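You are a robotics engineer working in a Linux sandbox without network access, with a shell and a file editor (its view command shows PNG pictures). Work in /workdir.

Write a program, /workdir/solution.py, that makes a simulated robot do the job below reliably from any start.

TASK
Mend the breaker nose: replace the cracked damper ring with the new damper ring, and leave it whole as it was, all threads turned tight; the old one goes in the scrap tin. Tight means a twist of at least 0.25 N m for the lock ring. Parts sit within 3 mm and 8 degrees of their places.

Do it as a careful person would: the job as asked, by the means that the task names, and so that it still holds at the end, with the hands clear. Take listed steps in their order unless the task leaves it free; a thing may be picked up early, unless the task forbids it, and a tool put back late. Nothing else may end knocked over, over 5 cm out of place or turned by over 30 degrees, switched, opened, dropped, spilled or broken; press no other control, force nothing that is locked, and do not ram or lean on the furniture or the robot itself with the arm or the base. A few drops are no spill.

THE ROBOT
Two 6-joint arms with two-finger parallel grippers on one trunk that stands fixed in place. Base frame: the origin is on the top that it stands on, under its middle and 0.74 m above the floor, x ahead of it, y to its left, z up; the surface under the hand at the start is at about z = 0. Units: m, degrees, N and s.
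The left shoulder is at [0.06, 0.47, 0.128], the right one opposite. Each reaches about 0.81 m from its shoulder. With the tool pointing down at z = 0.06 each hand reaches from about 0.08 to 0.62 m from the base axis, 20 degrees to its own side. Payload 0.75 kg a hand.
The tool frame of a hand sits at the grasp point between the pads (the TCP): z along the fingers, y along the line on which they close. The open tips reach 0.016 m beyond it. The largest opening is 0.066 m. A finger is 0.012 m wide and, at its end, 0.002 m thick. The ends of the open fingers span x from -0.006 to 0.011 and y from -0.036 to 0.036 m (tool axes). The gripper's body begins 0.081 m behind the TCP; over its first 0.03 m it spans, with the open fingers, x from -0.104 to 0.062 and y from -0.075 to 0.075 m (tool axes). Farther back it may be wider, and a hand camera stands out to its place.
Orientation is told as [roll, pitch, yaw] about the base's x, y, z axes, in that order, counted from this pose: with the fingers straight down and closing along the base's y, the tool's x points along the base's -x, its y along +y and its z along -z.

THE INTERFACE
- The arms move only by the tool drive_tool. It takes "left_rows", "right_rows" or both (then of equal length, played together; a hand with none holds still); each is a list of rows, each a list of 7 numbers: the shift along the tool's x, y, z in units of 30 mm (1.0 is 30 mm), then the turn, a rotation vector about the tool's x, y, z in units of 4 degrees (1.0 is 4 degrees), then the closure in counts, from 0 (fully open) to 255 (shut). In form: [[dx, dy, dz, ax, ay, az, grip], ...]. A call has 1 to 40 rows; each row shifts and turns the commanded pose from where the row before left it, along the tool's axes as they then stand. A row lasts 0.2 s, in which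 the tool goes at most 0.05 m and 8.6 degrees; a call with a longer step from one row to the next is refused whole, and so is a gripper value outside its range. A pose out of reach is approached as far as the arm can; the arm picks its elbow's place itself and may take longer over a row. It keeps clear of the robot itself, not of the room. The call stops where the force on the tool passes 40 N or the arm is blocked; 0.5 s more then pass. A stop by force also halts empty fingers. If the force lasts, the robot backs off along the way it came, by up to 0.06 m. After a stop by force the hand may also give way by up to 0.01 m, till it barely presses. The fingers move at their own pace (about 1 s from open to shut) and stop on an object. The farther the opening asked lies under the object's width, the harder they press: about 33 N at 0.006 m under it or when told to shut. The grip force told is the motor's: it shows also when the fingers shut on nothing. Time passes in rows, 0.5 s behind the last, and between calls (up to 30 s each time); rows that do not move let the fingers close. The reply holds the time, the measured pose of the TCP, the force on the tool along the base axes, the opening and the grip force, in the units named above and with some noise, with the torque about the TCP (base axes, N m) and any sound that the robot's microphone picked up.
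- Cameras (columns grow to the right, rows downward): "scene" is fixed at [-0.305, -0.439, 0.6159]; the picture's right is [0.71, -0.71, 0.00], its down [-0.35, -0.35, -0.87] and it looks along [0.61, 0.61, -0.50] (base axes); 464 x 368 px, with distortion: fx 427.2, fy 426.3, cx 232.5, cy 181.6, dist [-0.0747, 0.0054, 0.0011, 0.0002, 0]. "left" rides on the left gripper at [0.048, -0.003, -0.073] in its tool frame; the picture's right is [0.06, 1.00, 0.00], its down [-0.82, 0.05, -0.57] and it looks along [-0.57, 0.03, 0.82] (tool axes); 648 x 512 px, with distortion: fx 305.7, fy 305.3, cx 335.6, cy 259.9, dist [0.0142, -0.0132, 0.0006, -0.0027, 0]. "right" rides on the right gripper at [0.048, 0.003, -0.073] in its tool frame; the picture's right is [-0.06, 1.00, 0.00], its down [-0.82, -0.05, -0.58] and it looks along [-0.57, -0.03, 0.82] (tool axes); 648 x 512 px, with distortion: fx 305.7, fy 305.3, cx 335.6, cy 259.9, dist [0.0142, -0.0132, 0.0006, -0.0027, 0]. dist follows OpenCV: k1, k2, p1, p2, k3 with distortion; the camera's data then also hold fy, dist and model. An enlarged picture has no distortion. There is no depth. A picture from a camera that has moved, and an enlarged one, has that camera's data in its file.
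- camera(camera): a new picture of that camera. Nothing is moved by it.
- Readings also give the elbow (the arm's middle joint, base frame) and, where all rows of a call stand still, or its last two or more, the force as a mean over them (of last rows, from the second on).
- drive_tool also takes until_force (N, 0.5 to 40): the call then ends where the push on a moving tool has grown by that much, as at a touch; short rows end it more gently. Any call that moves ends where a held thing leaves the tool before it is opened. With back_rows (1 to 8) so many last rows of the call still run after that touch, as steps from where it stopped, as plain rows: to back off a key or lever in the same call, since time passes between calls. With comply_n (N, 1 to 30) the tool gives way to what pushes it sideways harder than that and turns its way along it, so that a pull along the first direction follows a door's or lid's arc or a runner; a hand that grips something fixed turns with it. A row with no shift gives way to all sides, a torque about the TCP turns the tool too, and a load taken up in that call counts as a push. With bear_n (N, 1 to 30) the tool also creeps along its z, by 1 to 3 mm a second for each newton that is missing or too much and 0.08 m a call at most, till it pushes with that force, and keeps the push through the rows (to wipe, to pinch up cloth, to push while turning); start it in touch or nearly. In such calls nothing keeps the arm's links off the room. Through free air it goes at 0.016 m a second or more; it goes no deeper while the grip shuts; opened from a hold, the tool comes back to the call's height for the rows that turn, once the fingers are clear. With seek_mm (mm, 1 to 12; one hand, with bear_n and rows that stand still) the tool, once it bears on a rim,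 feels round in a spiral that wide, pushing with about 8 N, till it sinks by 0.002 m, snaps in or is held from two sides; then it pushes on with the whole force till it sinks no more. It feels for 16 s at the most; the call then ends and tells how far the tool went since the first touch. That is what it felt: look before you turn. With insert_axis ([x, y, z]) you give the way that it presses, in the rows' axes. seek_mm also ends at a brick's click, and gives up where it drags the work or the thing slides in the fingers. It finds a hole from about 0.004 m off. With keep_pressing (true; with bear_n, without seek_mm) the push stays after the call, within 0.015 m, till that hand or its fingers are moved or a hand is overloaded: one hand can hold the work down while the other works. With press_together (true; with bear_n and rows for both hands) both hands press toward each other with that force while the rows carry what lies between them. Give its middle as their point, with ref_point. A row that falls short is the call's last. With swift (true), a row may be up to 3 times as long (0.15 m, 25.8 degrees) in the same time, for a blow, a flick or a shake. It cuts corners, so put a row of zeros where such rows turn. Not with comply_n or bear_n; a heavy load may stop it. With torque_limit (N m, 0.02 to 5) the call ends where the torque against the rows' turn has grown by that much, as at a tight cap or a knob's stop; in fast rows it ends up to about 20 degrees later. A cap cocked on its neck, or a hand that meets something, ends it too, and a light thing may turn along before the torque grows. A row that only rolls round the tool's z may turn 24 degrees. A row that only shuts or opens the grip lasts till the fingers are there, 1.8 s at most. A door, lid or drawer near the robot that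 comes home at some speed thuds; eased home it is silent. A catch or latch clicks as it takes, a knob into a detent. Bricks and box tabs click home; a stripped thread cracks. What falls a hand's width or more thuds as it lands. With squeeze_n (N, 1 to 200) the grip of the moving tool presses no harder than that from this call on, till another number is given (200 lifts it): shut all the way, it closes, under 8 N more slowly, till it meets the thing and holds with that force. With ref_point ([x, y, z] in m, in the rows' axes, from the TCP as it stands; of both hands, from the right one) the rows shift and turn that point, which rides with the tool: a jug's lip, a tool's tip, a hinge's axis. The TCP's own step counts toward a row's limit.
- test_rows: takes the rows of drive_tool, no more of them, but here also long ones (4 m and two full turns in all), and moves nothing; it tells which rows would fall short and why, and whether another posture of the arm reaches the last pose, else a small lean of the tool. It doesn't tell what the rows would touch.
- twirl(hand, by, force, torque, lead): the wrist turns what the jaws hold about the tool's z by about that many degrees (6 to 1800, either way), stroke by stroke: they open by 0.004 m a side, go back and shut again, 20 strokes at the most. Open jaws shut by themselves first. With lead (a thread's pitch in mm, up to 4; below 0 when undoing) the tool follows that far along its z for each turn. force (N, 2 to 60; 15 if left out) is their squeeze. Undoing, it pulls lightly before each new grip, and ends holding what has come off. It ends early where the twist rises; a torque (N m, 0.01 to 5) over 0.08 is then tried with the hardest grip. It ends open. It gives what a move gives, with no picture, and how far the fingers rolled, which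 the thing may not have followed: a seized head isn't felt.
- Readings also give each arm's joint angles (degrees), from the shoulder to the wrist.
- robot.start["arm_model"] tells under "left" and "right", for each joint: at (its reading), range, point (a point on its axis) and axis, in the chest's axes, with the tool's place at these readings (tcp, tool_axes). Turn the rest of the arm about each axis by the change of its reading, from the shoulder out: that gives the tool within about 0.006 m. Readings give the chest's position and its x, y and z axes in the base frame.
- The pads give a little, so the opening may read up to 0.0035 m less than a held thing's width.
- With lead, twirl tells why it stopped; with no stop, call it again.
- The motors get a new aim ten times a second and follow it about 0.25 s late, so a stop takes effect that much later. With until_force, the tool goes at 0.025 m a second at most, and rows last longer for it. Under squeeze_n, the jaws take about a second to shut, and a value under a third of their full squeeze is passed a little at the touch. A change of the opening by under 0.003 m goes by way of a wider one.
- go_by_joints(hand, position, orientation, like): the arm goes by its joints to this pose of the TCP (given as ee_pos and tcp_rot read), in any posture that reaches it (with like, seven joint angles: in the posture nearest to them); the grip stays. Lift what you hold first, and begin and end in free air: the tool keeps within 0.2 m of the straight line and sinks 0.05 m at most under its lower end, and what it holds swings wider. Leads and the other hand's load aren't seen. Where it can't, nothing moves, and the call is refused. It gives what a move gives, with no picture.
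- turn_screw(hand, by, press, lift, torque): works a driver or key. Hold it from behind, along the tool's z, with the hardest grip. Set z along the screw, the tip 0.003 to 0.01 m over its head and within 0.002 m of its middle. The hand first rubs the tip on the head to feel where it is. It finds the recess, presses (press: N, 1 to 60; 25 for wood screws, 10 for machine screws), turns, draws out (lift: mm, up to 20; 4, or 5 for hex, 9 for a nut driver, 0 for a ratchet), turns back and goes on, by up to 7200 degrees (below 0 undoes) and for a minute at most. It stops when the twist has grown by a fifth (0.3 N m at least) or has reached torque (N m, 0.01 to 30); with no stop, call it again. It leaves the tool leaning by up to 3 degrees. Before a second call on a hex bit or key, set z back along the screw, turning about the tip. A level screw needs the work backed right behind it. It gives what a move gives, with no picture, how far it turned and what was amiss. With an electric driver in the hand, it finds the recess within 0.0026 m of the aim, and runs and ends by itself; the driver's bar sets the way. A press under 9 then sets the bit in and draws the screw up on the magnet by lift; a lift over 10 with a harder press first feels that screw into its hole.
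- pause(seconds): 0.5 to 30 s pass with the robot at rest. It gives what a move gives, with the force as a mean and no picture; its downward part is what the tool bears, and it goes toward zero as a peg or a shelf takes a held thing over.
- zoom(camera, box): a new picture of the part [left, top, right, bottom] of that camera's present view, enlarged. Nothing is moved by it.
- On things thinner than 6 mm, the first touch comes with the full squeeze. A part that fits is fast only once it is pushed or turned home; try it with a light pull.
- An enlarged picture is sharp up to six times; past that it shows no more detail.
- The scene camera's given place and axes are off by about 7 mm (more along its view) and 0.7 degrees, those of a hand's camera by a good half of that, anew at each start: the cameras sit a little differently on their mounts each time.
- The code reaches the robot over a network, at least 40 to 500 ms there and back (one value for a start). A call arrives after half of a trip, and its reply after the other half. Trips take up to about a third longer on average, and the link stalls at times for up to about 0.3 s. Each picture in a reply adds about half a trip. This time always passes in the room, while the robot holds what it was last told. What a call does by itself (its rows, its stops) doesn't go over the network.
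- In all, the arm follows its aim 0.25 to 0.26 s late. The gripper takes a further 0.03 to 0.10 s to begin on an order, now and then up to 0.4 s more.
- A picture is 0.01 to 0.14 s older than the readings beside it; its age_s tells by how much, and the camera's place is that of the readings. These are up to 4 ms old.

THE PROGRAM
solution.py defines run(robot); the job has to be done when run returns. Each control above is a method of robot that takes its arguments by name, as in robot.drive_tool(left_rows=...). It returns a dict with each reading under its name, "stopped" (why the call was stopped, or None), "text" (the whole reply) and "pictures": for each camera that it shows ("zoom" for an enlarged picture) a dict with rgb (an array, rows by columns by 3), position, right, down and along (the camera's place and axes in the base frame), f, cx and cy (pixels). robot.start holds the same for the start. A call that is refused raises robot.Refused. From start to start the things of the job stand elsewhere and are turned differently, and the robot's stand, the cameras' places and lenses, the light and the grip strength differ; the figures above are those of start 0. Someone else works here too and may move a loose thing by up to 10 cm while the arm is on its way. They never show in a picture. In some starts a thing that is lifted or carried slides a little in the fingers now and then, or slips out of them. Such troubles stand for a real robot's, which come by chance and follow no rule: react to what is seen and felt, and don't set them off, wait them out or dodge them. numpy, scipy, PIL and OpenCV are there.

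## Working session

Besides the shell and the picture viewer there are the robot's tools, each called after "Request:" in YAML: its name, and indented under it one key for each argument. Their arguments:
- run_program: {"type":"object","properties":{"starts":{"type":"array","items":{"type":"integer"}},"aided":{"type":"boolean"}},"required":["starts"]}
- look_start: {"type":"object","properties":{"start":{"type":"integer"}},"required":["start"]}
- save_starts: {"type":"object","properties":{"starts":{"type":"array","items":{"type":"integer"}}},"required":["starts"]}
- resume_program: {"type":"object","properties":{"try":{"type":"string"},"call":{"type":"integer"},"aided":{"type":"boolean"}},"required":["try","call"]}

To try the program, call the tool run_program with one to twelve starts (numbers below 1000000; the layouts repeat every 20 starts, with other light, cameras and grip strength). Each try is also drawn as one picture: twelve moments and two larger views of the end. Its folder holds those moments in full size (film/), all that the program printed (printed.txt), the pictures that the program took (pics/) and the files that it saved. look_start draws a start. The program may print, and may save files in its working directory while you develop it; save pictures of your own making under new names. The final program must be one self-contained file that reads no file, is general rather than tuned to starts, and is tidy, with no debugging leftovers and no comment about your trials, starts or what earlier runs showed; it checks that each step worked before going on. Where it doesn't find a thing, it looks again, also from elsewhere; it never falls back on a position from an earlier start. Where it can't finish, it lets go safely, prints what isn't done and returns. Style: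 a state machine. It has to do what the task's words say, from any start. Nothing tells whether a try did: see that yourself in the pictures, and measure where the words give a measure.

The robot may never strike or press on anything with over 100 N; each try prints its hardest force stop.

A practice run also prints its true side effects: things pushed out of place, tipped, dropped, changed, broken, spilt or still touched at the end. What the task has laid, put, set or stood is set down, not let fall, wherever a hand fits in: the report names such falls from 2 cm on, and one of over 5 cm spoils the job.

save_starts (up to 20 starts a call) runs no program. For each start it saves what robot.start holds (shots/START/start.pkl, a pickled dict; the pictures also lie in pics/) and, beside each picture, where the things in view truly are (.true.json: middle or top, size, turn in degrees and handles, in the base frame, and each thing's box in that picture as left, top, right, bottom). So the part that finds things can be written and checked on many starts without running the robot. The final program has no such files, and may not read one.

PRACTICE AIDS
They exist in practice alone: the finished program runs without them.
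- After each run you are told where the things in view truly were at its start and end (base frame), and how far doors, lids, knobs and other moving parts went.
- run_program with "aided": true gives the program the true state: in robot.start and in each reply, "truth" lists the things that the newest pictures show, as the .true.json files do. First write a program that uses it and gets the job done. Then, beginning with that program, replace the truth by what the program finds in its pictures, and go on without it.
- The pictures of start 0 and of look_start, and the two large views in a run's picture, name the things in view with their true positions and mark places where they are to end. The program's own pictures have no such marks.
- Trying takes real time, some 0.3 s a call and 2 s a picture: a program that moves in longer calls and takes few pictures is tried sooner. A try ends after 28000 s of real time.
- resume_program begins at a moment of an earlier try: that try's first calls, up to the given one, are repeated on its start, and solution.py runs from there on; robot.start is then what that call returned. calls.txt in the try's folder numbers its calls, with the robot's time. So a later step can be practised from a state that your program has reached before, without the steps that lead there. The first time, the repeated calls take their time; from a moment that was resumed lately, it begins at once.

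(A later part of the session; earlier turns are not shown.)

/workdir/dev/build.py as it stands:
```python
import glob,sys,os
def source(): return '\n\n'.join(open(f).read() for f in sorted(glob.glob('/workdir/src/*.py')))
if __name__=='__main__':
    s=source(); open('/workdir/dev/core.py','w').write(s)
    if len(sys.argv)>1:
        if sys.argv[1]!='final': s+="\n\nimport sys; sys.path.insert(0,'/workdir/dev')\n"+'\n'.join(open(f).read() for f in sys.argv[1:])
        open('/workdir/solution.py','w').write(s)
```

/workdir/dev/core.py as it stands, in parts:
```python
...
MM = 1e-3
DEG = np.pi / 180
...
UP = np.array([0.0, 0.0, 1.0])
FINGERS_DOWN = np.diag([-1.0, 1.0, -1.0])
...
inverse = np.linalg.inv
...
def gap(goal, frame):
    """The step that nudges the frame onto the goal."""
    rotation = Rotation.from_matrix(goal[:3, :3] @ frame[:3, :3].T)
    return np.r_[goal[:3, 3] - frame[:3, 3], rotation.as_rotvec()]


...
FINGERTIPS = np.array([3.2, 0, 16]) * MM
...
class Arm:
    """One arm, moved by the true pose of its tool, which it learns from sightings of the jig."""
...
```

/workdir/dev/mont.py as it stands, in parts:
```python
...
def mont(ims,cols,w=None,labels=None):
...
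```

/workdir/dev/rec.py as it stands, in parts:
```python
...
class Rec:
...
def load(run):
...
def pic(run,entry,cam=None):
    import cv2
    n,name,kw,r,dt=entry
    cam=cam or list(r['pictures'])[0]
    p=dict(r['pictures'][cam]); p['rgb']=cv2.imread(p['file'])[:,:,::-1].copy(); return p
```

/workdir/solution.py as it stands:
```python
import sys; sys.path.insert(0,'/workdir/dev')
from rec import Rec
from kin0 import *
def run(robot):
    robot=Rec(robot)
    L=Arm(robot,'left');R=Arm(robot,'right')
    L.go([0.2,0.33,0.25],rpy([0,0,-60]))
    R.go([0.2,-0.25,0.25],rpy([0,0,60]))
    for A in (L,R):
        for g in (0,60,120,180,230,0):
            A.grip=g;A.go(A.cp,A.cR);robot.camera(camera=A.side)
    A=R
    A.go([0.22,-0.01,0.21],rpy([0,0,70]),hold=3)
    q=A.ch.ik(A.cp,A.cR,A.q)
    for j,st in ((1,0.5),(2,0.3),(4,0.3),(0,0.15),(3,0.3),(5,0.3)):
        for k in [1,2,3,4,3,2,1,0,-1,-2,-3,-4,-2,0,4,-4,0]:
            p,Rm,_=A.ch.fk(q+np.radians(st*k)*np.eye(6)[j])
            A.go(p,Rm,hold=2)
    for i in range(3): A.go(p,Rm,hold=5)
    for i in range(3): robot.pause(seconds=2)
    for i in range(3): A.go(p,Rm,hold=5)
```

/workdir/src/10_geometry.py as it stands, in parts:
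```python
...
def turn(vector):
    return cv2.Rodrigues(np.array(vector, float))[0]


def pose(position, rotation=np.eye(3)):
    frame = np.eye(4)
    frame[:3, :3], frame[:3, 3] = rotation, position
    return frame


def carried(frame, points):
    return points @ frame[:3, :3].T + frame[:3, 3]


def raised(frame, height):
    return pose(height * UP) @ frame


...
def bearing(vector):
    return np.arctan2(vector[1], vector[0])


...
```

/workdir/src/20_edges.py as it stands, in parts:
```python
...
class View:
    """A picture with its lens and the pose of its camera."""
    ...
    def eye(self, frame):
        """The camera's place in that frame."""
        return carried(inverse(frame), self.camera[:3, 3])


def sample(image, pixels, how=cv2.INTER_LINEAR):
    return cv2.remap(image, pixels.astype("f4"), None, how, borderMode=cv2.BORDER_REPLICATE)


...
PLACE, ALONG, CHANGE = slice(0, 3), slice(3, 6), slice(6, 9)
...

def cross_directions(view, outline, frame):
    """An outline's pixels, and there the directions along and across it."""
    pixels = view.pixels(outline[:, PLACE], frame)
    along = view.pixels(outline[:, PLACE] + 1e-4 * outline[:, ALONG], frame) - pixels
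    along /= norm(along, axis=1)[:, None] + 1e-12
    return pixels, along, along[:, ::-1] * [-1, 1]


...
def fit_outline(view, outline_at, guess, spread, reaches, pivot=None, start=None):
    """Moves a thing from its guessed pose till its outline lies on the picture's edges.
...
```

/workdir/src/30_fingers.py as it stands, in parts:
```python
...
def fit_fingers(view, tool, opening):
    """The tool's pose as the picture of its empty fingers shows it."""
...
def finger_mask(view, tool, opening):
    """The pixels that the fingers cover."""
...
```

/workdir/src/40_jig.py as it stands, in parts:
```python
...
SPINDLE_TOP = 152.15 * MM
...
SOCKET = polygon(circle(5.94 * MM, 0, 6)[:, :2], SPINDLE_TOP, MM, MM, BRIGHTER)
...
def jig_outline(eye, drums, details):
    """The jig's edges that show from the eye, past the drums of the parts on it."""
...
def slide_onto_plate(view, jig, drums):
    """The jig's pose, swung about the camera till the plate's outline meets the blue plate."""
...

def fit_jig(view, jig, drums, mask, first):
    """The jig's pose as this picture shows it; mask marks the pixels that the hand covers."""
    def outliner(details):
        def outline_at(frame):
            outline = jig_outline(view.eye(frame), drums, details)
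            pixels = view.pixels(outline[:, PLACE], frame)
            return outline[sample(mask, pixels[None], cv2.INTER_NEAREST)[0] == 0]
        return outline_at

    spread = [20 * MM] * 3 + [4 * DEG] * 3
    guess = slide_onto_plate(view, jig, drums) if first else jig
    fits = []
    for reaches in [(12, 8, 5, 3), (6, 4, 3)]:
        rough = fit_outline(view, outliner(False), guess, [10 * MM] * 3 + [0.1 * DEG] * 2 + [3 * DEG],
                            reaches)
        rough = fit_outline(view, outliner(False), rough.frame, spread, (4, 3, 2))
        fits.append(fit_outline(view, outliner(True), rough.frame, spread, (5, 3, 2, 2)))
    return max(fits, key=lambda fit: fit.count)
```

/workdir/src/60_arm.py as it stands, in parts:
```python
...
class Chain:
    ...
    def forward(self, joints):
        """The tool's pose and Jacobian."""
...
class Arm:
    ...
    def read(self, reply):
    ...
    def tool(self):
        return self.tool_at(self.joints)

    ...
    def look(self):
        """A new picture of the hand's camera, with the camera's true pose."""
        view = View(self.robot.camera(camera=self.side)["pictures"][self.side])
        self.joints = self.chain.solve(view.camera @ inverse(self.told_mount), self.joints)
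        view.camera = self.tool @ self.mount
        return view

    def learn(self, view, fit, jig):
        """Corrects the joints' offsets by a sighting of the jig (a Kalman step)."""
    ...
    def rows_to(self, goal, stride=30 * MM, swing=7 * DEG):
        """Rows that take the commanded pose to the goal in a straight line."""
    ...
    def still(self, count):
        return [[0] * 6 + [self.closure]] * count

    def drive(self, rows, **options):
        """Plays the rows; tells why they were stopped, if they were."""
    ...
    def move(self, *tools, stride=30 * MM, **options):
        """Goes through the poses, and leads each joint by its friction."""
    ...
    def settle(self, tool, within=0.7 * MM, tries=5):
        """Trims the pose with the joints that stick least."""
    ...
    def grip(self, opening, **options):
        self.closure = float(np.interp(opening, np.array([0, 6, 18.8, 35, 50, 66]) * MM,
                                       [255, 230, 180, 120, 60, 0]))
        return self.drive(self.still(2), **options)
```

View /workdir/v/a.png

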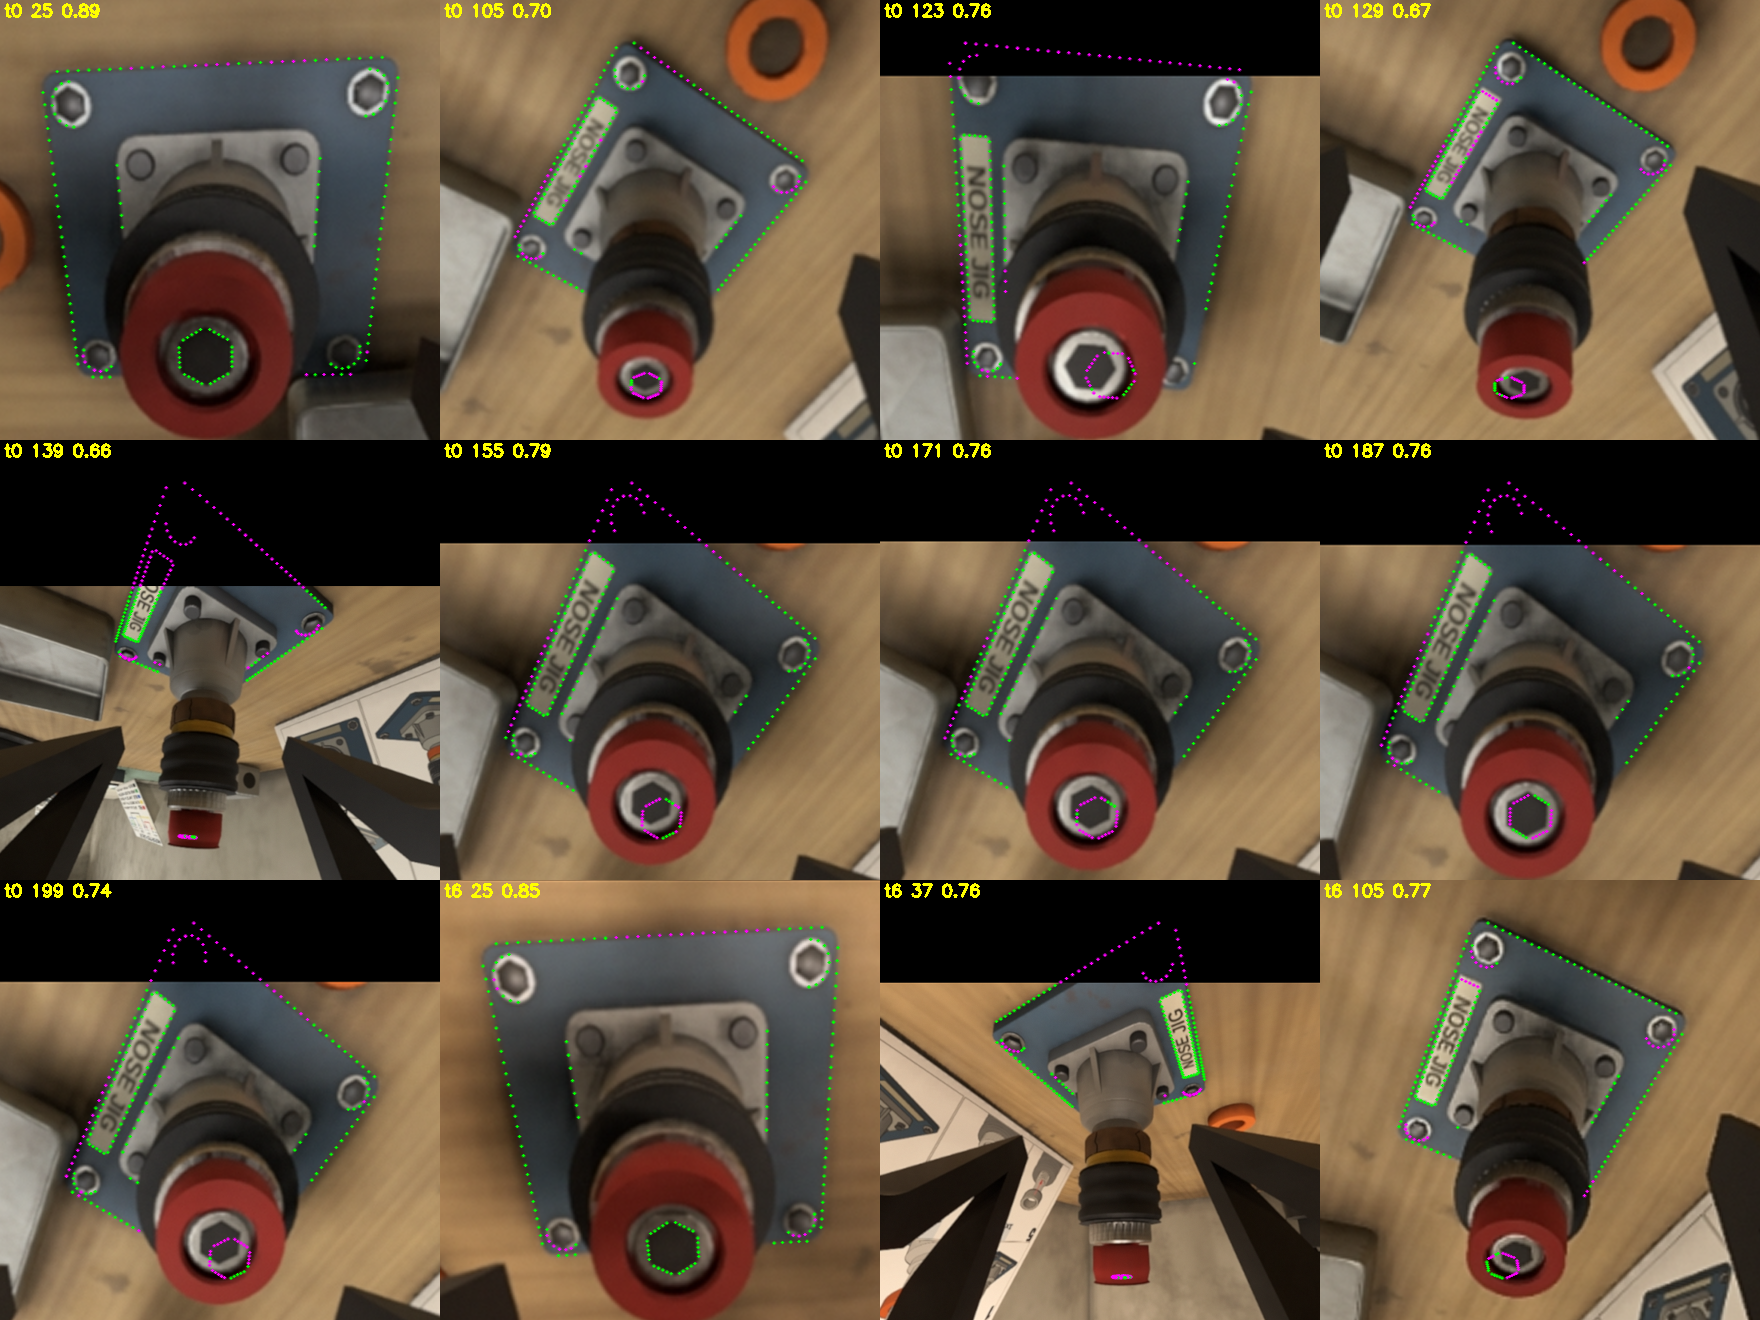

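```bash
cd /workdir && python3 - <<'E'
s=open('src/40_jig.py').read()
i=s.index('def fit_jig')
s=s[:i]+'''def lean_onto_socket(view, jig):
    """The jig's pose, leant about its foot till the spindle's top meets the dark socket."""
    shifts = np.mgrid[-14:14.1:0.5, -14:14.1:0.5, 0:1].reshape(3, -1).T * MM
    light = np.log(view.smooth.min(2) + 10)
    core, inside, outside = (
        sample(light, view.pixels(SOCKET[:, PLACE] * [scale, scale, 1] + shifts[:, None], jig))
        for scale in (0.35, 0.75, 1.2))
    score = np.clip(outside - inside, -0.3, 0.3).mean(1) - np.c_[core, inside].std(1)
    return jig @ pose([0, 0, 0], turn(np.cross(UP, shifts[score.argmax()]) / SPINDLE_TOP))


def fit_jig(view, jig, drums, mask, first):
    """The jig's pose as this picture shows it; mask marks the pixels that the hand covers."""
    def fit(guess, details, lean, reaches):
        def outline_at(frame):
            return unmasked(view, jig_outline(view.eye(frame), drums, details), frame, mask)
        return fit_outline(view, outline_at, guess, [15 * MM] * 3 + [lean, lean, 3 * DEG], reaches)

    best = fit(jig, True, 2 * DEG, (5, 3, 2, 2))
    if best.share < 0.9:
        guess = slide_onto_plate(view, jig, drums) if first else jig
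        for reaches in [(12, 8, 5, 3), (5, 4, 3)]:
            frame = fit(guess, False, 0.1 * DEG, reaches).frame
            other = fit(lean_onto_socket(view, frame), True, 3 * DEG, (4, 3, 2, 2))
            best = max(best, other, key=lambda trial: trial.count)
    return best
'''
open('src/40_jig.py','w').write(s)
s=open('src/20_edges.py').read()
s=s.replace('''def cross_directions(''','''def unmasked(view, outline, frame, mask):
    pixels = view.pixels(outline[:, PLACE], frame)
    return outline[sample(mask, pixels[None], cv2.INTER_NEAREST)[0] == 0]


def cross_directions(''')
open('src/20_edges.py','w').write(s)
E
python3 dev/build.py; python3 dev/t1.py | python3 -c "
import sys
for l in sys.stdin:
    w=l.split()
    if len(w)>20: print(' '.join(f'{i}={x}' for i,x in enumerate(w[:-1]) if float(x[:4])<.88 or float(x[5:9])<.85 or float(x[10:].split(',')[0])>1.5))
"
```

```text
0=0.94/0.94:3.8,3.7 6=0.96/0.42:0.4,0.1 12=0.90/0.73:0.2,0.1 13=0.78/0.63:1.6,0.2 14=0.77/0.64:0.5,0.1 31=0.82/0.82:3.1,4.4 32=0.98/0.97:3.2,0.9 37=0.95/0.47:0.5,0.2 42=0.90/0.82:1.6,0.4 43=0.84/0.67:1.0,0.1 44=0.75/0.60:2.7,0.3 45=0.75/0.57:0.3,0.2 46=0.80/0.80:2.1,0.5 47=0.98/0.97:1.9,0.5
0=0.91/0.92:3.4,3.4 1=0.98/0.98:2.6,0.1 3=0.97/0.45:0.5,0.0 4=0.96/0.47:1.2,0.3 7=0.98/0.98:1.7,0.4 12=0.93/0.61:1.1,0.1 13=0.73/0.73:0.5,0.2 14=0.72/0.56:0.2,0.1 20=0.97/0.44:0.1,0.0 24=0.98/0.45:0.1,0.0 31=0.80/0.82:6.5,2.8 34=0.95/0.49:0.4,0.1 39=0.89/0.42:0.6,0.2 40=0.99/0.23:0.8,0.2 42=0.73/0.74:1.7,0.1 43=0.77/0.58:0.9,0.2 44=0.72/0.72:1.3,0.4 45=0.72/0.49:1.4,0.2 46=0.87/0.87:1.2,0.3
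0=0.94/0.94:4.2,2.9 13=0.80/0.38:1.1,0.1 14=0.76/0.61:0.7,0.1 20=0.97/0.50:0.2,0.0 23=0.99/0.58:0.2,0.0 30=0.97/0.52:0.1,0.0 31=0.83/0.83:6.7,4.5 32=0.96/0.97:2.3,0.9 34=0.99/0.49:0.7,0.1 38=0.98/0.98:2.2,0.4 42=0.82/0.81:1.7,0.4 43=0.87/0.73:1.5,0.2 44=0.68/0.71:1.3,0.4 45=0.83/0.53:1.5,0.4 46=0.94/0.81:2.2,0.4 47=0.96/0.98:2.2,0.2
0=0.92/0.92:6.6,3.2 6=0.96/0.50:0.4,0.2 10=0.85/0.86:0.4,0.2 13=0.77/0.73:0.7,0.0 14=0.76/0.77:0.4,0.1 20=0.99/0.56:0.1,0.0 31=0.81/0.81:6.1,5.9 32=0.95/0.95:3.4,1.0 33=0.97/0.58:0.7,0.1 34=0.97/0.57:1.2,0.1 37=0.97/0.50:0.5,0.1 42=0.81/0.81:0.8,0.3 43=0.84/0.89:1.5,0.4 44=0.76/0.76:2.0,0.4 45=0.74/0.61:0.9,0.3 46=0.89/0.79:1.7,0.3 47=0.94/0.94:1.8,0.2 56=0.97/0.57:0.0,0.0 58=0.96/0.55:0.2,0.0
```

```bash
cd /workdir && cat > dev/e0.py <<'E'
from rec import Rec
np.set_printoptions(precision=1,suppress=True,linewidth=200)
def down(xy,z,yaw,x=0.0):
    return pose([xy[0],xy[1],z],turn(yaw*UP)@FINGERS_DOWN)@pose([-x,0,-.016])
class X:
    def __init__(s,robot):
        s.robot=robot=Rec(robot)
        s.nose=np.array([t for t in robot.start['truth'] if t['name']=='dust cap'][0]['centre']);s.nose[2]=0;s.jig=pose(s.nose)
        s.arms={k:Arm(robot,k) for k in('left','right')}
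        for k,a in s.arms.items():
            v=View(robot.start['pictures'][k]);f=fit_fingers(v,a.tool,a.opening);a.mount=inverse(f.frame)@v.camera
        s.A,s.B=[s.arms[k] for k in(('right','left') if s.nose[1]<.01 else('left','right'))]
        s.drums=list(np.array([(23,66,80),(22,80,89),(27.2,89,121),(20,121,133),(18,133,155)])*MM)
        s.yaw=bearing(s.nose-s.A.shoulder);s.sg=np.sign(s.B.shoulder[1])
    def begin(s):
        s.B.move(down([.2,.24*s.sg],.28,-s.sg*70*DEG))
        u=np.array([np.cos(s.yaw),np.sin(s.yaw),0])
        s.A.move(down(s.nose-.05*u,.23,s.yaw));s.sight()
        s.A.move(down(s.nose,.19,s.yaw*.3));s.sight()
        s.A.move(down(s.nose,.18,s.yaw));s.sight()
    def sight(s):
        a=s.A;v=a.look();f=fit_jig(v,s.jig,s.drums,finger_mask(v,a.tool,a.opening),a.sighted_at is None);T=a.tool
        if f.share>.7:a.learn(v,f,s.jig)
        print(s.robot.n,'sight %.2f'%f.share,f.count,gap(a.tool,T)/[MM,MM,MM,DEG,DEG,DEG])
    def say(s,w,st=None):
        a=s.A;T=a.tool;r=a.reply
        print(s.robot.n,w,(carried(T,np.array([0,0,.016]))-s.nose)/MM,'tilt',T[:2,2]/DEG,'yaw %.1f'%(bearing(-T[:,0])/DEG),'w %.1f'%(a.opening/MM),r[a.side+'_gripper_force'],r[a.side+'_force'],r[a.side+'_wrist_torque'],st or '')
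    def side(s,p=None):
        v=View(s.robot.start['pictures']['scene']);u=v.pixels(s.nose+[0,0,.125] if p is None else np.array(p))
        s.robot.zoom(camera='scene',box=[int(u[0]-45),int(u[1]-36),int(u[0]+45),int(u[1]+36)])
    def zoom(s): s.robot.zoom(camera=s.A.side,box=[176,30,496,283])
E
cat > dev/e1.py <<'E'
def run(robot):
    x=X(robot);x.begin();A=x.A;n=x.nose;y=x.yaw
    spots=[n+[-.1,-.02,0],n+[-.1,-.1,0],n+[-.02,-.11,0],n+[.06,-.11,0],n+[.12,-.17,0]]
    for (name,foot,zg),sp in zip([('cap',.134,.141),('lock',.121,.124),('sleeve',.089,.104),('collar',.080,.0825),('damper',.066,.070)],spots):
        xo=0 if name=='lock' else .002
        A.grip(.066);T=down(n,.165,y,xo);A.move(T);A.settle(T);x.sight();x.zoom();x.side()
        T=down(n,zg,y,xo);x.say(name+' down',A.move(T));x.say('settled',A.settle(T))
        x.say('shut',A.grip(0));x.say('shut',A.drive(A.still(3)));A.look();x.side()
        if name=='lock':
            for k in range(3):
                r=x.robot.twirl(hand=A.side,by=-720,force=40,lead=-1.5,torque=1.0);A.read(r);x.say('twirl');print([l for l in r['text'].split('\n') if not l.startswith(('left_','right_','chest'))]);A.look();x.side()
                if r[A.side+'_gripper_force']>5:break
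            A.command=A.chain.forward(A.joints)[0]
            if r[A.side+'_gripper_force']<5:return
        z=carried(A.tool,FINGERTIPS)[2]
        while z<zg+.165-foot:
            z+=.012;x.say('up',A.move(down(n,z,y,xo),stride=.004))
        A.look();x.zoom();x.side()
        A.move(down(sp,z,y,xo),down(sp,zg-foot+.02,y,xo));A.look();x.zoom()
        x.say('set',A.move(down(sp,zg-foot-.002,y,xo),stride=.005));A.look()
        A.grip(.066);A.move(down(sp,.05,y,xo));A.look();x.zoom();A.move(down(sp,.18,y,xo));x.drums.pop()
    T=down(n,.17,y);A.move(T);x.sight();x.zoom();x.side()
    u=np.array([np.cos(y),np.sin(y),0]);A.move(down(n-.07*u,.16,y));x.sight();x.zoom()
E
python3 dev/build.py dev/e0.py dev/e1.py
```

```text
(no output)
```

Request:
run_program:
  starts: [8]
  aided: true

```text
start 8: the program ran to its end; ended at 324 s after 203 calls; force stops 20, the hardest at 47 N; side effects: none; picture: runs/006_start8/film.png
truly, at the start (base frame, m): new damper ring middle [0.306, 0.186, 0.007], turned -127.0 degrees; grip sleeve middle [0.235, -0.01, 0.105], turned -90.0 degrees; lock ring middle [0.235, -0.01, 0.127], turned -90.0 degrees; dust cap middle [0.235, -0.01, 0.145], turned -90.0 degrees; cracked damper ring middle [0.235, -0.01, 0.073], turned -90.0 degrees; scrap tin top [0.186, -0.251, 0.004], turned -130.0 degrees; breaker leaflet middle [0.502, 0.02, 0.133], turned -88.0 degrees; scrap tin middle [0.186, -0.251, 0.018], turned -130.0 degrees; demolition breaker middle [0.489, -0.424, 0.04], turned -90.0 degrees
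truly, at the end (base frame, m): new damper ring middle [0.306, 0.186, 0.007], turned -127.0 degrees; thrust collar middle [0.235, -0.01, 0.085], turned -86.0 degrees; grip sleeve middle [0.235, -0.01, 0.105], turned 39.0 degrees; lock ring middle [0.235, -0.01, 0.128], turned 112.0 degrees; dust cap middle [0.136, -0.03, 0.011], turned -90.0 degrees; cracked damper ring middle [0.235, -0.01, 0.073], turned -86.0 degrees; scrap tin top [0.186, -0.251, 0.004], turned -130.0 degrees; scrap tin middle [0.186, -0.251, 0.018], turned -130.0 degrees; breaker leaflet middle [0.502, 0.02, 0.133], turned -88.0 degrees; extension bar middle [-0.065, 0.29, 0.009], turned -94.0 degrees
 yaw 69.1 w 47.5 32.6 [2.1, 4.2, -9.3] [-0.17, 0.16, -0.01] 
176 up [ 1.5  0.1 71.7] tilt [-0.3 -1.3] yaw 69.2 w 47.5 32.6 [4.4, 9.1, 2.7] [-0.26, 0.15, 0.03] stopped in row 7 (right hand): the force on the tool passed its limit at 40 N (the readings are from after the stop); the commanded pose is now the measured one
177 up [ 1.2 -0.  71.6] tilt [-0.5 -1.6] yaw 69.1 w 47.6 32.8 [4.9, 9.8, 3.1] [-0.26, 0.14, 0.05] stopped in row 10 (right hand): the force on the tool passed its limit at 45 N (the readings are from after the stop); the commanded pose is now the measured one
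178 up [ 1.1 -0.1 71.9] tilt [-0.7 -2. ] yaw 69.2 w 47.6 32.5 [4.6, 10.2, 3.1] [-0.27, 0.15, 0.0] stopped in row 10 (right hand): the force on the tool passed its limit at 44 N (the readings are from after the stop); the commanded pose is now the measured one
179 up [ 1.1 -0.3 71.8] tilt [-0.8 -2.4] yaw 69.1 w 47.6 33.3 [5.1, 10.0, 3.1] [-0.28, 0.19, 0.02] stopped in row 10 (right hand): the force on the tool passed its limit at 45 N (the readings are from after the stop); the commanded pose is now the measured one
180 up [ 0.8 -0.9 71.4] tilt [-1.1 -3.3] yaw 69.2 w 47.6 33.2 [5.3, 13.7, 7.5] [-0.29, 0.26, -0.05] stopped in row 10 (right hand): the force on the tool passed its limit at 47 N (the readings are from after the stop); the commanded pose is now the measured one
181 up [ 0.9 -0.9 72.1] tilt [-1.2 -3.6] yaw 69.2 w 47.6 33.0 [3.7, 9.0, 3.2] [-0.24, 0.21, 0.0] stopped in row 9 (right hand): the force on the tool passed its limit at 41 N (the readings are from after the stop); the commanded pose is now the measured one
182 up [ 1.  -1.2 71.7] tilt [-1.4 -4.1] yaw 69.2 w 47.6 33.2 [5.3, 10.6, 2.2] [-0.23, 0.14, 0.01] stopped in row 9 (right hand): the force on the tool passed its limit at 42 N (the readings are from after the stop); the commanded pose is now the measured one
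183 up [ 0.8 -1.2 71.6] tilt [-1.7 -4.6] yaw 69.2 w 47.4 33.1 [4.5, 12.8, 4.5] [-0.28, 0.21, -0.05] stopped in row 9 (right hand): the force on the tool passed its limit at 42 N (the readings are from after the stop); the commanded pose is now the measured one
190 set [-1.9 -7.8 71.1] tilt [-1.7  1.2] yaw 71.5 w 47.2 33.1 [0.0, -2.5, -1.2] [0.35, 0.04, 0.02] stopped in row 10 (right hand): the force on the tool passed its limit at 40 N (the readings are from after the stop); the commanded pose is now the measured one
198 sight 0.89 217 [ 0. -0.  0. -0. -0.  0.]
202 sight 0.92 209 [-0.5  0.1  0.2 -0.1  0.   0.1]
```

```bash
cd /workdir && head -48 runs/006_start8/printed.txt | cut -c1-700; cat > dev/pm.py <<'E'
import sys; sys.path.insert(0,'/workdir/dev')
from rec import *; from mont import mont; import cv2
run,L=load(sys.argv[1]);sel=[]
for a in sys.argv[4:]:
    a=a.split('-');sel+=list(range(int(a[0]),int(a[-1])+1))
es=[e for e in L if e[0] in sel and e[3]['pictures']]
cv2.imwrite('/workdir/v/a.png',mont([pic(run,e)['rgb'][:,:,::-1].copy() for e in es],int(sys.argv[2]),int(sys.argv[3]),[e[0] for e in es]))
E
python3 dev/pm.py 6 5 380 10-62
```

```text
3 sight 0.96 200 [-2.9 -0.2  1.3  1.8  2.3 -2.3]
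5 sight 0.96 222 [-0.6 -0.5  0.2  0.  -0.  -0. ]
7 sight 0.99 212 [ 0.5 -0.1  0.1  0.   0.   0. ]
15 sight 0.98 201 [ 0.1 -0.1  0.  -0.   0.   0. ]
18 cap down [  1.    1.6 136. ] tilt [-0.1 -0.8] yaw 68.9 w 65.8 0.1 [-0.9, -4.0, -3.0] [0.29, -0.03, -0.04] 
22 settled [  0.4   1.8 141. ] tilt [-0.1 -0.5] yaw 69.2 w 65.8 0.0 [1.5, 1.7, -0.1] [0.19, 0.03, 0.06] True
23 shut [  1.5   1.5 140.9] tilt [ 0.2 -0.6] yaw 69.2 w 33.0 33.2 [2.3, 4.4, 0.5] [-0.16, 0.13, 0.03] 
24 shut [  1.5   1.5 140.9] tilt [ 0.2 -0.6] yaw 69.2 w 33.0 32.9 [2.8, 2.6, -0.4] [-0.09, 0.14, 0.03] 
27 up [  1.1   1.8 150. ] tilt [-0.2 -0.3] yaw 69.0 w 33.0 33.2 [6.1, 13.5, 6.6] [-0.38, 0.12, 0.0] 
28 up [  0.9   2.4 163.3] tilt [ 0.2 -0.1] yaw 69.4 w 33.0 33.4 [5.3, 15.8, 5.3] [-0.28, 0.01, -0.01] 
29 up [  0.9   1.3 175.7] tilt [ 0.  -0.4] yaw 68.9 w 33.0 32.8 [1.2, 1.6, 0.0] [-0.26, 0.19, 0.07] 
36 set [-97.4 -18.9   7. ] tilt [0.2 0. ] yaw 69.1 w 33.0 32.7 [-0.1, -3.1, -1.0] [0.31, 0.07, -0.02] 
49 sight 0.98 203 [-0.1 -0.  -0.1 -0.   0.   0. ]
52 lock down [  1.   -0.1 123.1] tilt [ 0.1 -0.1] yaw 69.4 w 66.0 0.0 [1.7, 4.2, 1.0] [0.07, 0.08, 0.01] 
54 settled [ -0.4  -0.4 124.2] tilt [-0.1 -0.2] yaw 69.3 w 66.0 0.0 [0.4, 1.4, 0.1] [-0.03, 0.13, 0.02] True
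55 shut [  0.7  -0.5 124.1] tilt [ 0.1 -0.1] yaw 69.3 w 37.0 33.0 [3.2, 6.3, 3.7] [-0.34, 0.08, 0.04] 
56 shut [  0.7  -0.5 124.1] tilt [ 0.1 -0.1] yaw 69.3 w 37.0 33.1 [3.1, 5.4, 2.8] [-0.42, -0.04, -0.01] 
59 twirl [ -0.3  -1.8 169.9] tilt [ 0.1 -0.6] yaw -131.6 w 66.2 0.1 [-5.1, -14.3, -7.4] [0.32, -0.12, -0.01] 
['t: 133.7', 'stopped: the force on the tool changed by as much as was asked; the commanded pose is now the measured one', 'fingers rolled: -203.0', 'strokes: 4']
62 twirl [ -0.1  -1.8 170.3] tilt [ 0.3 -0.5] yaw -131.6 w 0.1 22.5 [0.1, -1.5, -0.7] [0.01, 0.08, 0.02] 
['t: 137.4', 'fingers rolled: 0.0', 'strokes: 0', 'stopped: the jaws are shut, and hold nothing']
71 set [-98.6 -97.2   2.9] tilt [0.3 1.1] yaw 68.9 w 0.1 22.8 [-1.3, -5.5, -3.2] [0.27, -0.12, 0.07] 
85 sight 0.99 198 [ 0.2  0.1  0.2  0.  -0.   0. ]
88 sleeve down [  0.9   1.3 106. ] tilt [0.2 0.6] yaw 69.0 w 65.7 0.2 [1.4, 0.4, -1.3] [0.05, -0.11, 0.01] 
93 settled [  1.    1.7 104.2] tilt [ 0.  -0.2] yaw 69.0 w 65.7 0.2 [-4.1, -11.3, -5.3] [0.3, -0.02, 0.0] 
94 shut [  1.6   2.6 105.2] tilt [0.  0.2] yaw 69.2 w 50.7 33.0 [4.8, 11.5, 5.0] [-0.42, 0.07, 0.0] 
95 shut [  1.6   2.6 105.2] tilt [0.  0.2] yaw 69.2 w 50.7 32.3 [4.9, 10.7, 5.8] [-0.41, 0.09, -0.02] 
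98 up [  1.2   1.2 108. ] tilt [-0.  -0.5] yaw 69.1 w 50.7 32.5 [1.2, 6.6, -5.9] [-0.39, -0.15, -0.02] 
99 up [  0.8  -0.6 113. ] tilt [-0.6 -1.4] yaw 69.2 w 50.7 32.9 [-8.6, -25.2, -26.5] [0.33, -0.33, 0.05] 
100 up [  1.9   1.8 139.3] tilt [ 0.2 -0.1] yaw 69.0 w 18.8 33.2 [3.1, 10.6, 8.1] [-0.35, 0.08, -0.02] stopped in row 8 (right hand): the held thing left the tool; the commanded pose is now the measured one
101 up [  1.8   1.7 139.3] tilt [-0.3 -0.8] yaw 69.1 w 18.8 32.9 [2.7, 10.6, 6.9] [0.03, 0.18, -0.02] stopped in row 9 (right hand): the force on the tool passed its limit at 40 N (the readings are from after the stop); the commanded pose is now the measured one
102 up [  1.7   1.6 139.3] tilt [-0.6 -1.5] yaw 69.0 w 18.8 33.3 [5.5, 14.6, 9.8] [-0.11, 0.26, -0.03] stopped in row 8 (right hand): the force on the tool passed its limit at 40 N (the readings are from after the stop); the commanded pose is now the measured one
103 up [  1.7   1.4 139.3] tilt [-0.9 -2.4] yaw 69.1 w 18.8 33.1 [5.6, 16.1, 11.9] [-0.36, 0.4, -0.03] stopped in row 8 (right hand): the force on the tool passed its limit at 40 N (the readings are from after the stop); the commanded pose is now the measured one
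104 up [  1.7   1.4 139.3] tilt [-1.  -2.7] yaw 69.0 w 18.8 33.4 [2.0, 7.6, 5.3] [0.22, 0.17, 0.01] stopped in row 8 (right hand): the force on the tool passed its limit at 40 N (the readings are from after the stop); the commanded pose is now the measured one
111 set [  1.6   1.6 139.8] tilt [0.7 2.2] yaw 69.0 w 18.8 32.7 [-5.6, -16.2, -12.2] [0.71, -0.16, 0.01] stopped in row 5 (right hand): the force on the tool passed its limit at 40 N (the readings are from after the stop); the commanded pose is now the measured one
125 sight 0.89 216 [-0.  -0.1 -0.1 -0.   0.  -0. ]
128 collar down [ 1.   0.3 78.1] tilt [-0.1 -1. ] yaw 69.2 w 66.0 0.1 [3.4, 9.0, 2.0] [0.0, 0.07, 0.04] 
133 settled [ 0.1  2.5 83.9] tilt [-0.2 -0.1] yaw 68.9 w 66.0 0.1 [3.9, 11.6, 2.8] [-0.21, 0.19, -0.04] 
134 shut [ 1.8  1.9 83.7] tilt [-0.1 -0.1] yaw 68.9 w 50.6 32.5 [4.4, 11.1, 3.1] [-0.25, 0.22, -0.1] 
135 shut [ 1.8  1.9 83.7] tilt [-0.1 -0.1] yaw 68.9 w 50.6 32.6 [3.9, 10.3, 2.3] [-0.19, 0.22, -0.1] 
138 up [ 0.8  0.3 86.9] tilt [-0.2 -0.8] yaw 69.3 w 50.6 32.8 [-4.1, -9.5, -16.2] [0.44, -0.26, 0.05] 
139 up [ 0.4 -1.4 92.3] tilt [-0.6 -1.7] yaw 69.0 w 50.5 32.6 [-6.4, -20.0, -25.6] [0.44, -0.14, 0.02] 
140 up [ -0.4  -3.2 101.8] tilt [-0.9 -2.7] yaw 69.3 w 50.5 32.5 [0.9, 3.5, -12.1] [-0.35, 0.18, -0.02] 
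141 up [ -0.7  -3.3 111.1] tilt [-1. -3.] yaw 69.2 w 50.5 32.5 [0.4, -0.2, -12.4] [-0.47, 0.1, 0.02] 
142 up [  1.7   1.5 141.6] tilt [-0.1 -0.3] yaw 69.2 w 18.4 33.1 [-3.6, -9.3, -4.0] [0.23, -0.42, -0.02] stopped in row 8 (right hand): the held thing left the tool; the commanded pose is now the measured one
143 up [  1.7   1.5 141.6] tilt [-0.1 -0.8] yaw 69.2 w 18.4 32.7 [6.0, 15.2, 10.0] [-0.17, 0.19, 0.0] stopped in row 9 (right hand): the force on the tool passed its limit at 40 N (the readings are from after the stop); the commanded pose is now the measured one
144 up [  1.6   1.4 141.6] tilt [-0.3 -1.4] yaw 69.1 w 18.4 33.0 [6.5, 17.3, 11.7] [-0.58, 0.41, 0.0] stopped in row 9 (right hand): the force on the tool passed its limit at 40 N (the readings are from after the stop); the commanded pose is now the measured one
151 set [  1.5   1.4 142. ] tilt [1.  4.8] yaw 69.8 w 18.4 33.0 [-4.1, -11.9, -8.2] [0.55, -0.15, 0.0] stopped in row 7 (right hand): the force on the tool passed its limit at 40 N (the readings are from after the stop); the commanded pose is now the measured one
```

View /workdir/v/a.png

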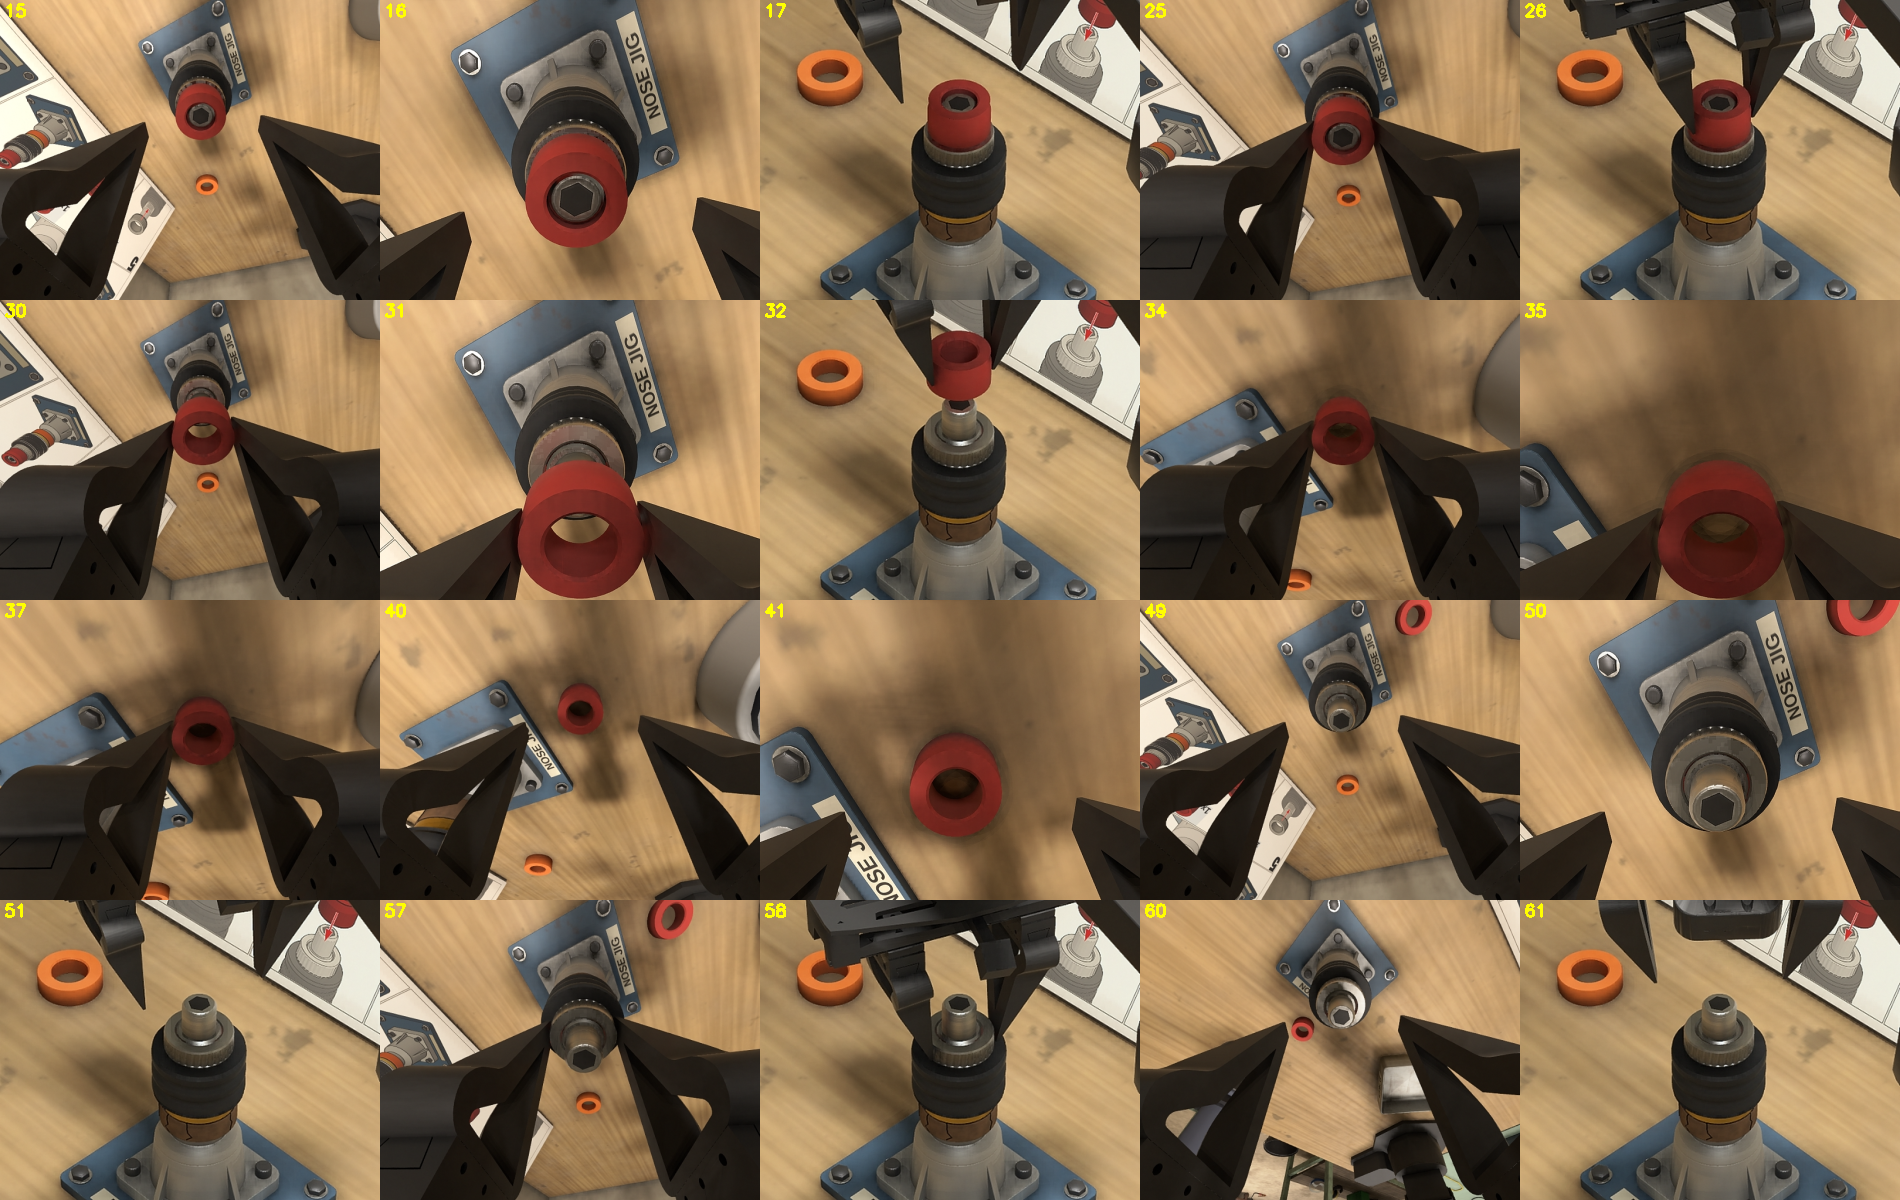

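```bash
cd /workdir && python3 - <<'E'
s=open('dev/e0.py').read()
s+='''    def save(s):
        import pickle
        r=s.robot;s.st=r.start;s.robot=None
        for a in s.arms.values():a.robot=None
        pickle.dump((r.n,{k:v for k,v in s.__dict__.items() if k not in('arms','A','B')},{k:a.__dict__ for k,a in s.arms.items()},s.A.side),open(f'state_{r.n}.pkl','wb'));print('SAVED',r.n)
        s.robot=r
        for a in s.arms.values():a.robot=r
    @staticmethod
    def load(robot,f):
        import pickle
        n,d,ar,side=pickle.load(open(f,'rb'));s=X.__new__(X);s.__dict__=d;s.robot=Rec(robot);s.robot.n=n;s.robot.start=s.st;s.arms={}
        for k in ar:
            a=s.arms[k]=Arm.__new__(Arm);a.__dict__=ar[k];a.robot=s.robot
            if k==side:s.A=a
            else:s.B=a
        return s
    def extra(s): return [l for l in s.A.reply['text'].split('\\n') if not l.startswith(('left','right','chest','t:'))]
def roll(A,deg,step=20,rise=0):
    n=int(np.ceil(abs(deg)/step));A.command=A.command@pose([0,0,-rise],turn(deg*DEG*UP))
    return [[0,0,-rise/n/.03,0,0,deg/n/4,A.closure]]*n
'''
open('dev/e0.py','w').write(s)
E
cat > dev/e1.py <<'E'
def run(robot):
    x=X(robot);x.begin();A=x.A;n=x.nose;y=x.yaw;sg=-x.sg
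    spots=[n+[-.1,.0,0],n+[-.1,.085*sg,0],n+[-.02,.11*sg,0],n+[.06,.11*sg,0],n+[.1,.19*sg,0]]
    if sg>0: spots[4]=n+[-.1,.17,0]
    x.spots=spots
    for (name,foot,zg),sp in zip([('cap',.134,.141),('lock',.126,.124),('sleeve',.089,.104),('collar',.080,.0825),('damper',.066,.070)],spots):
        xo=0 if name=='lock' else .002
        y=x.yaw-(150*DEG if name=='lock' else 0)
        A.grip(.066);T=down(n,.165,y,xo);A.move(T);x.sight();x.zoom();x.side()
        T=down(n,zg,y,xo);x.say(name+' down',A.move(raised(T,.006)));x.sight();x.say('settled',A.settle(T))
        x.say('shut',A.grip(0));A.look();x.side()
        if name=='lock':
            x.save();off=False
            for k in range(6):
                for j in range(3):
                    x.say('roll',A.drive(roll(A,-100,15)))
                    z=A.tool[2,3];c=A.command
                    x.say('pull',A.drive(A.rows_to(raised(c,.018),.006)))
                    if A.tool[2,3]>z+.005: off=True;break
                    A.drive(A.rows_to(c))
                x.side()
                if off:break
                A.grip(.052);x.say('back',A.drive(roll(A,300,23)));x.sight();T=down(n,zg+.001*(k+1),y);x.say('settled',A.settle(T));x.say('shut',A.grip(0))
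            y=bearing(-A.tool[:,0])
            if not off:return
        z=carried(A.tool,FINGERTIPS)[2]
        while z<zg+.165-foot:
            z+=.015;st=A.move(down(n,z,y,xo),stride=.005);x.say('up',st)
            if st:return
        if name=='lock': x.lockyaw=y;y=x.yaw;A.move(down(n,z,y))
        A.look();x.zoom();x.side();x.save()
        h=max(zg-foot,.002)
        A.move(down(sp,z,y,xo),down(sp,h+.02,y,xo));A.look();x.zoom()
        x.say('set',A.move(down(sp,h-.004,y,xo),stride=.005));A.look()
        A.grip(.066);A.move(down(sp,.05,y,xo));A.look();x.zoom();A.move(down(sp,.18,y,xo));x.drums.pop()
    T=down(n,.17,y);A.move(T);x.sight();x.zoom();x.side();x.side(n+[0,0,.08])
    u=np.array([np.cos(y),np.sin(y),0]);A.move(down(n-.07*u,.16,y));x.sight();x.zoom();x.save()
E
python3 dev/build.py dev/e0.py dev/e1.py
```

```text
(no output)
```

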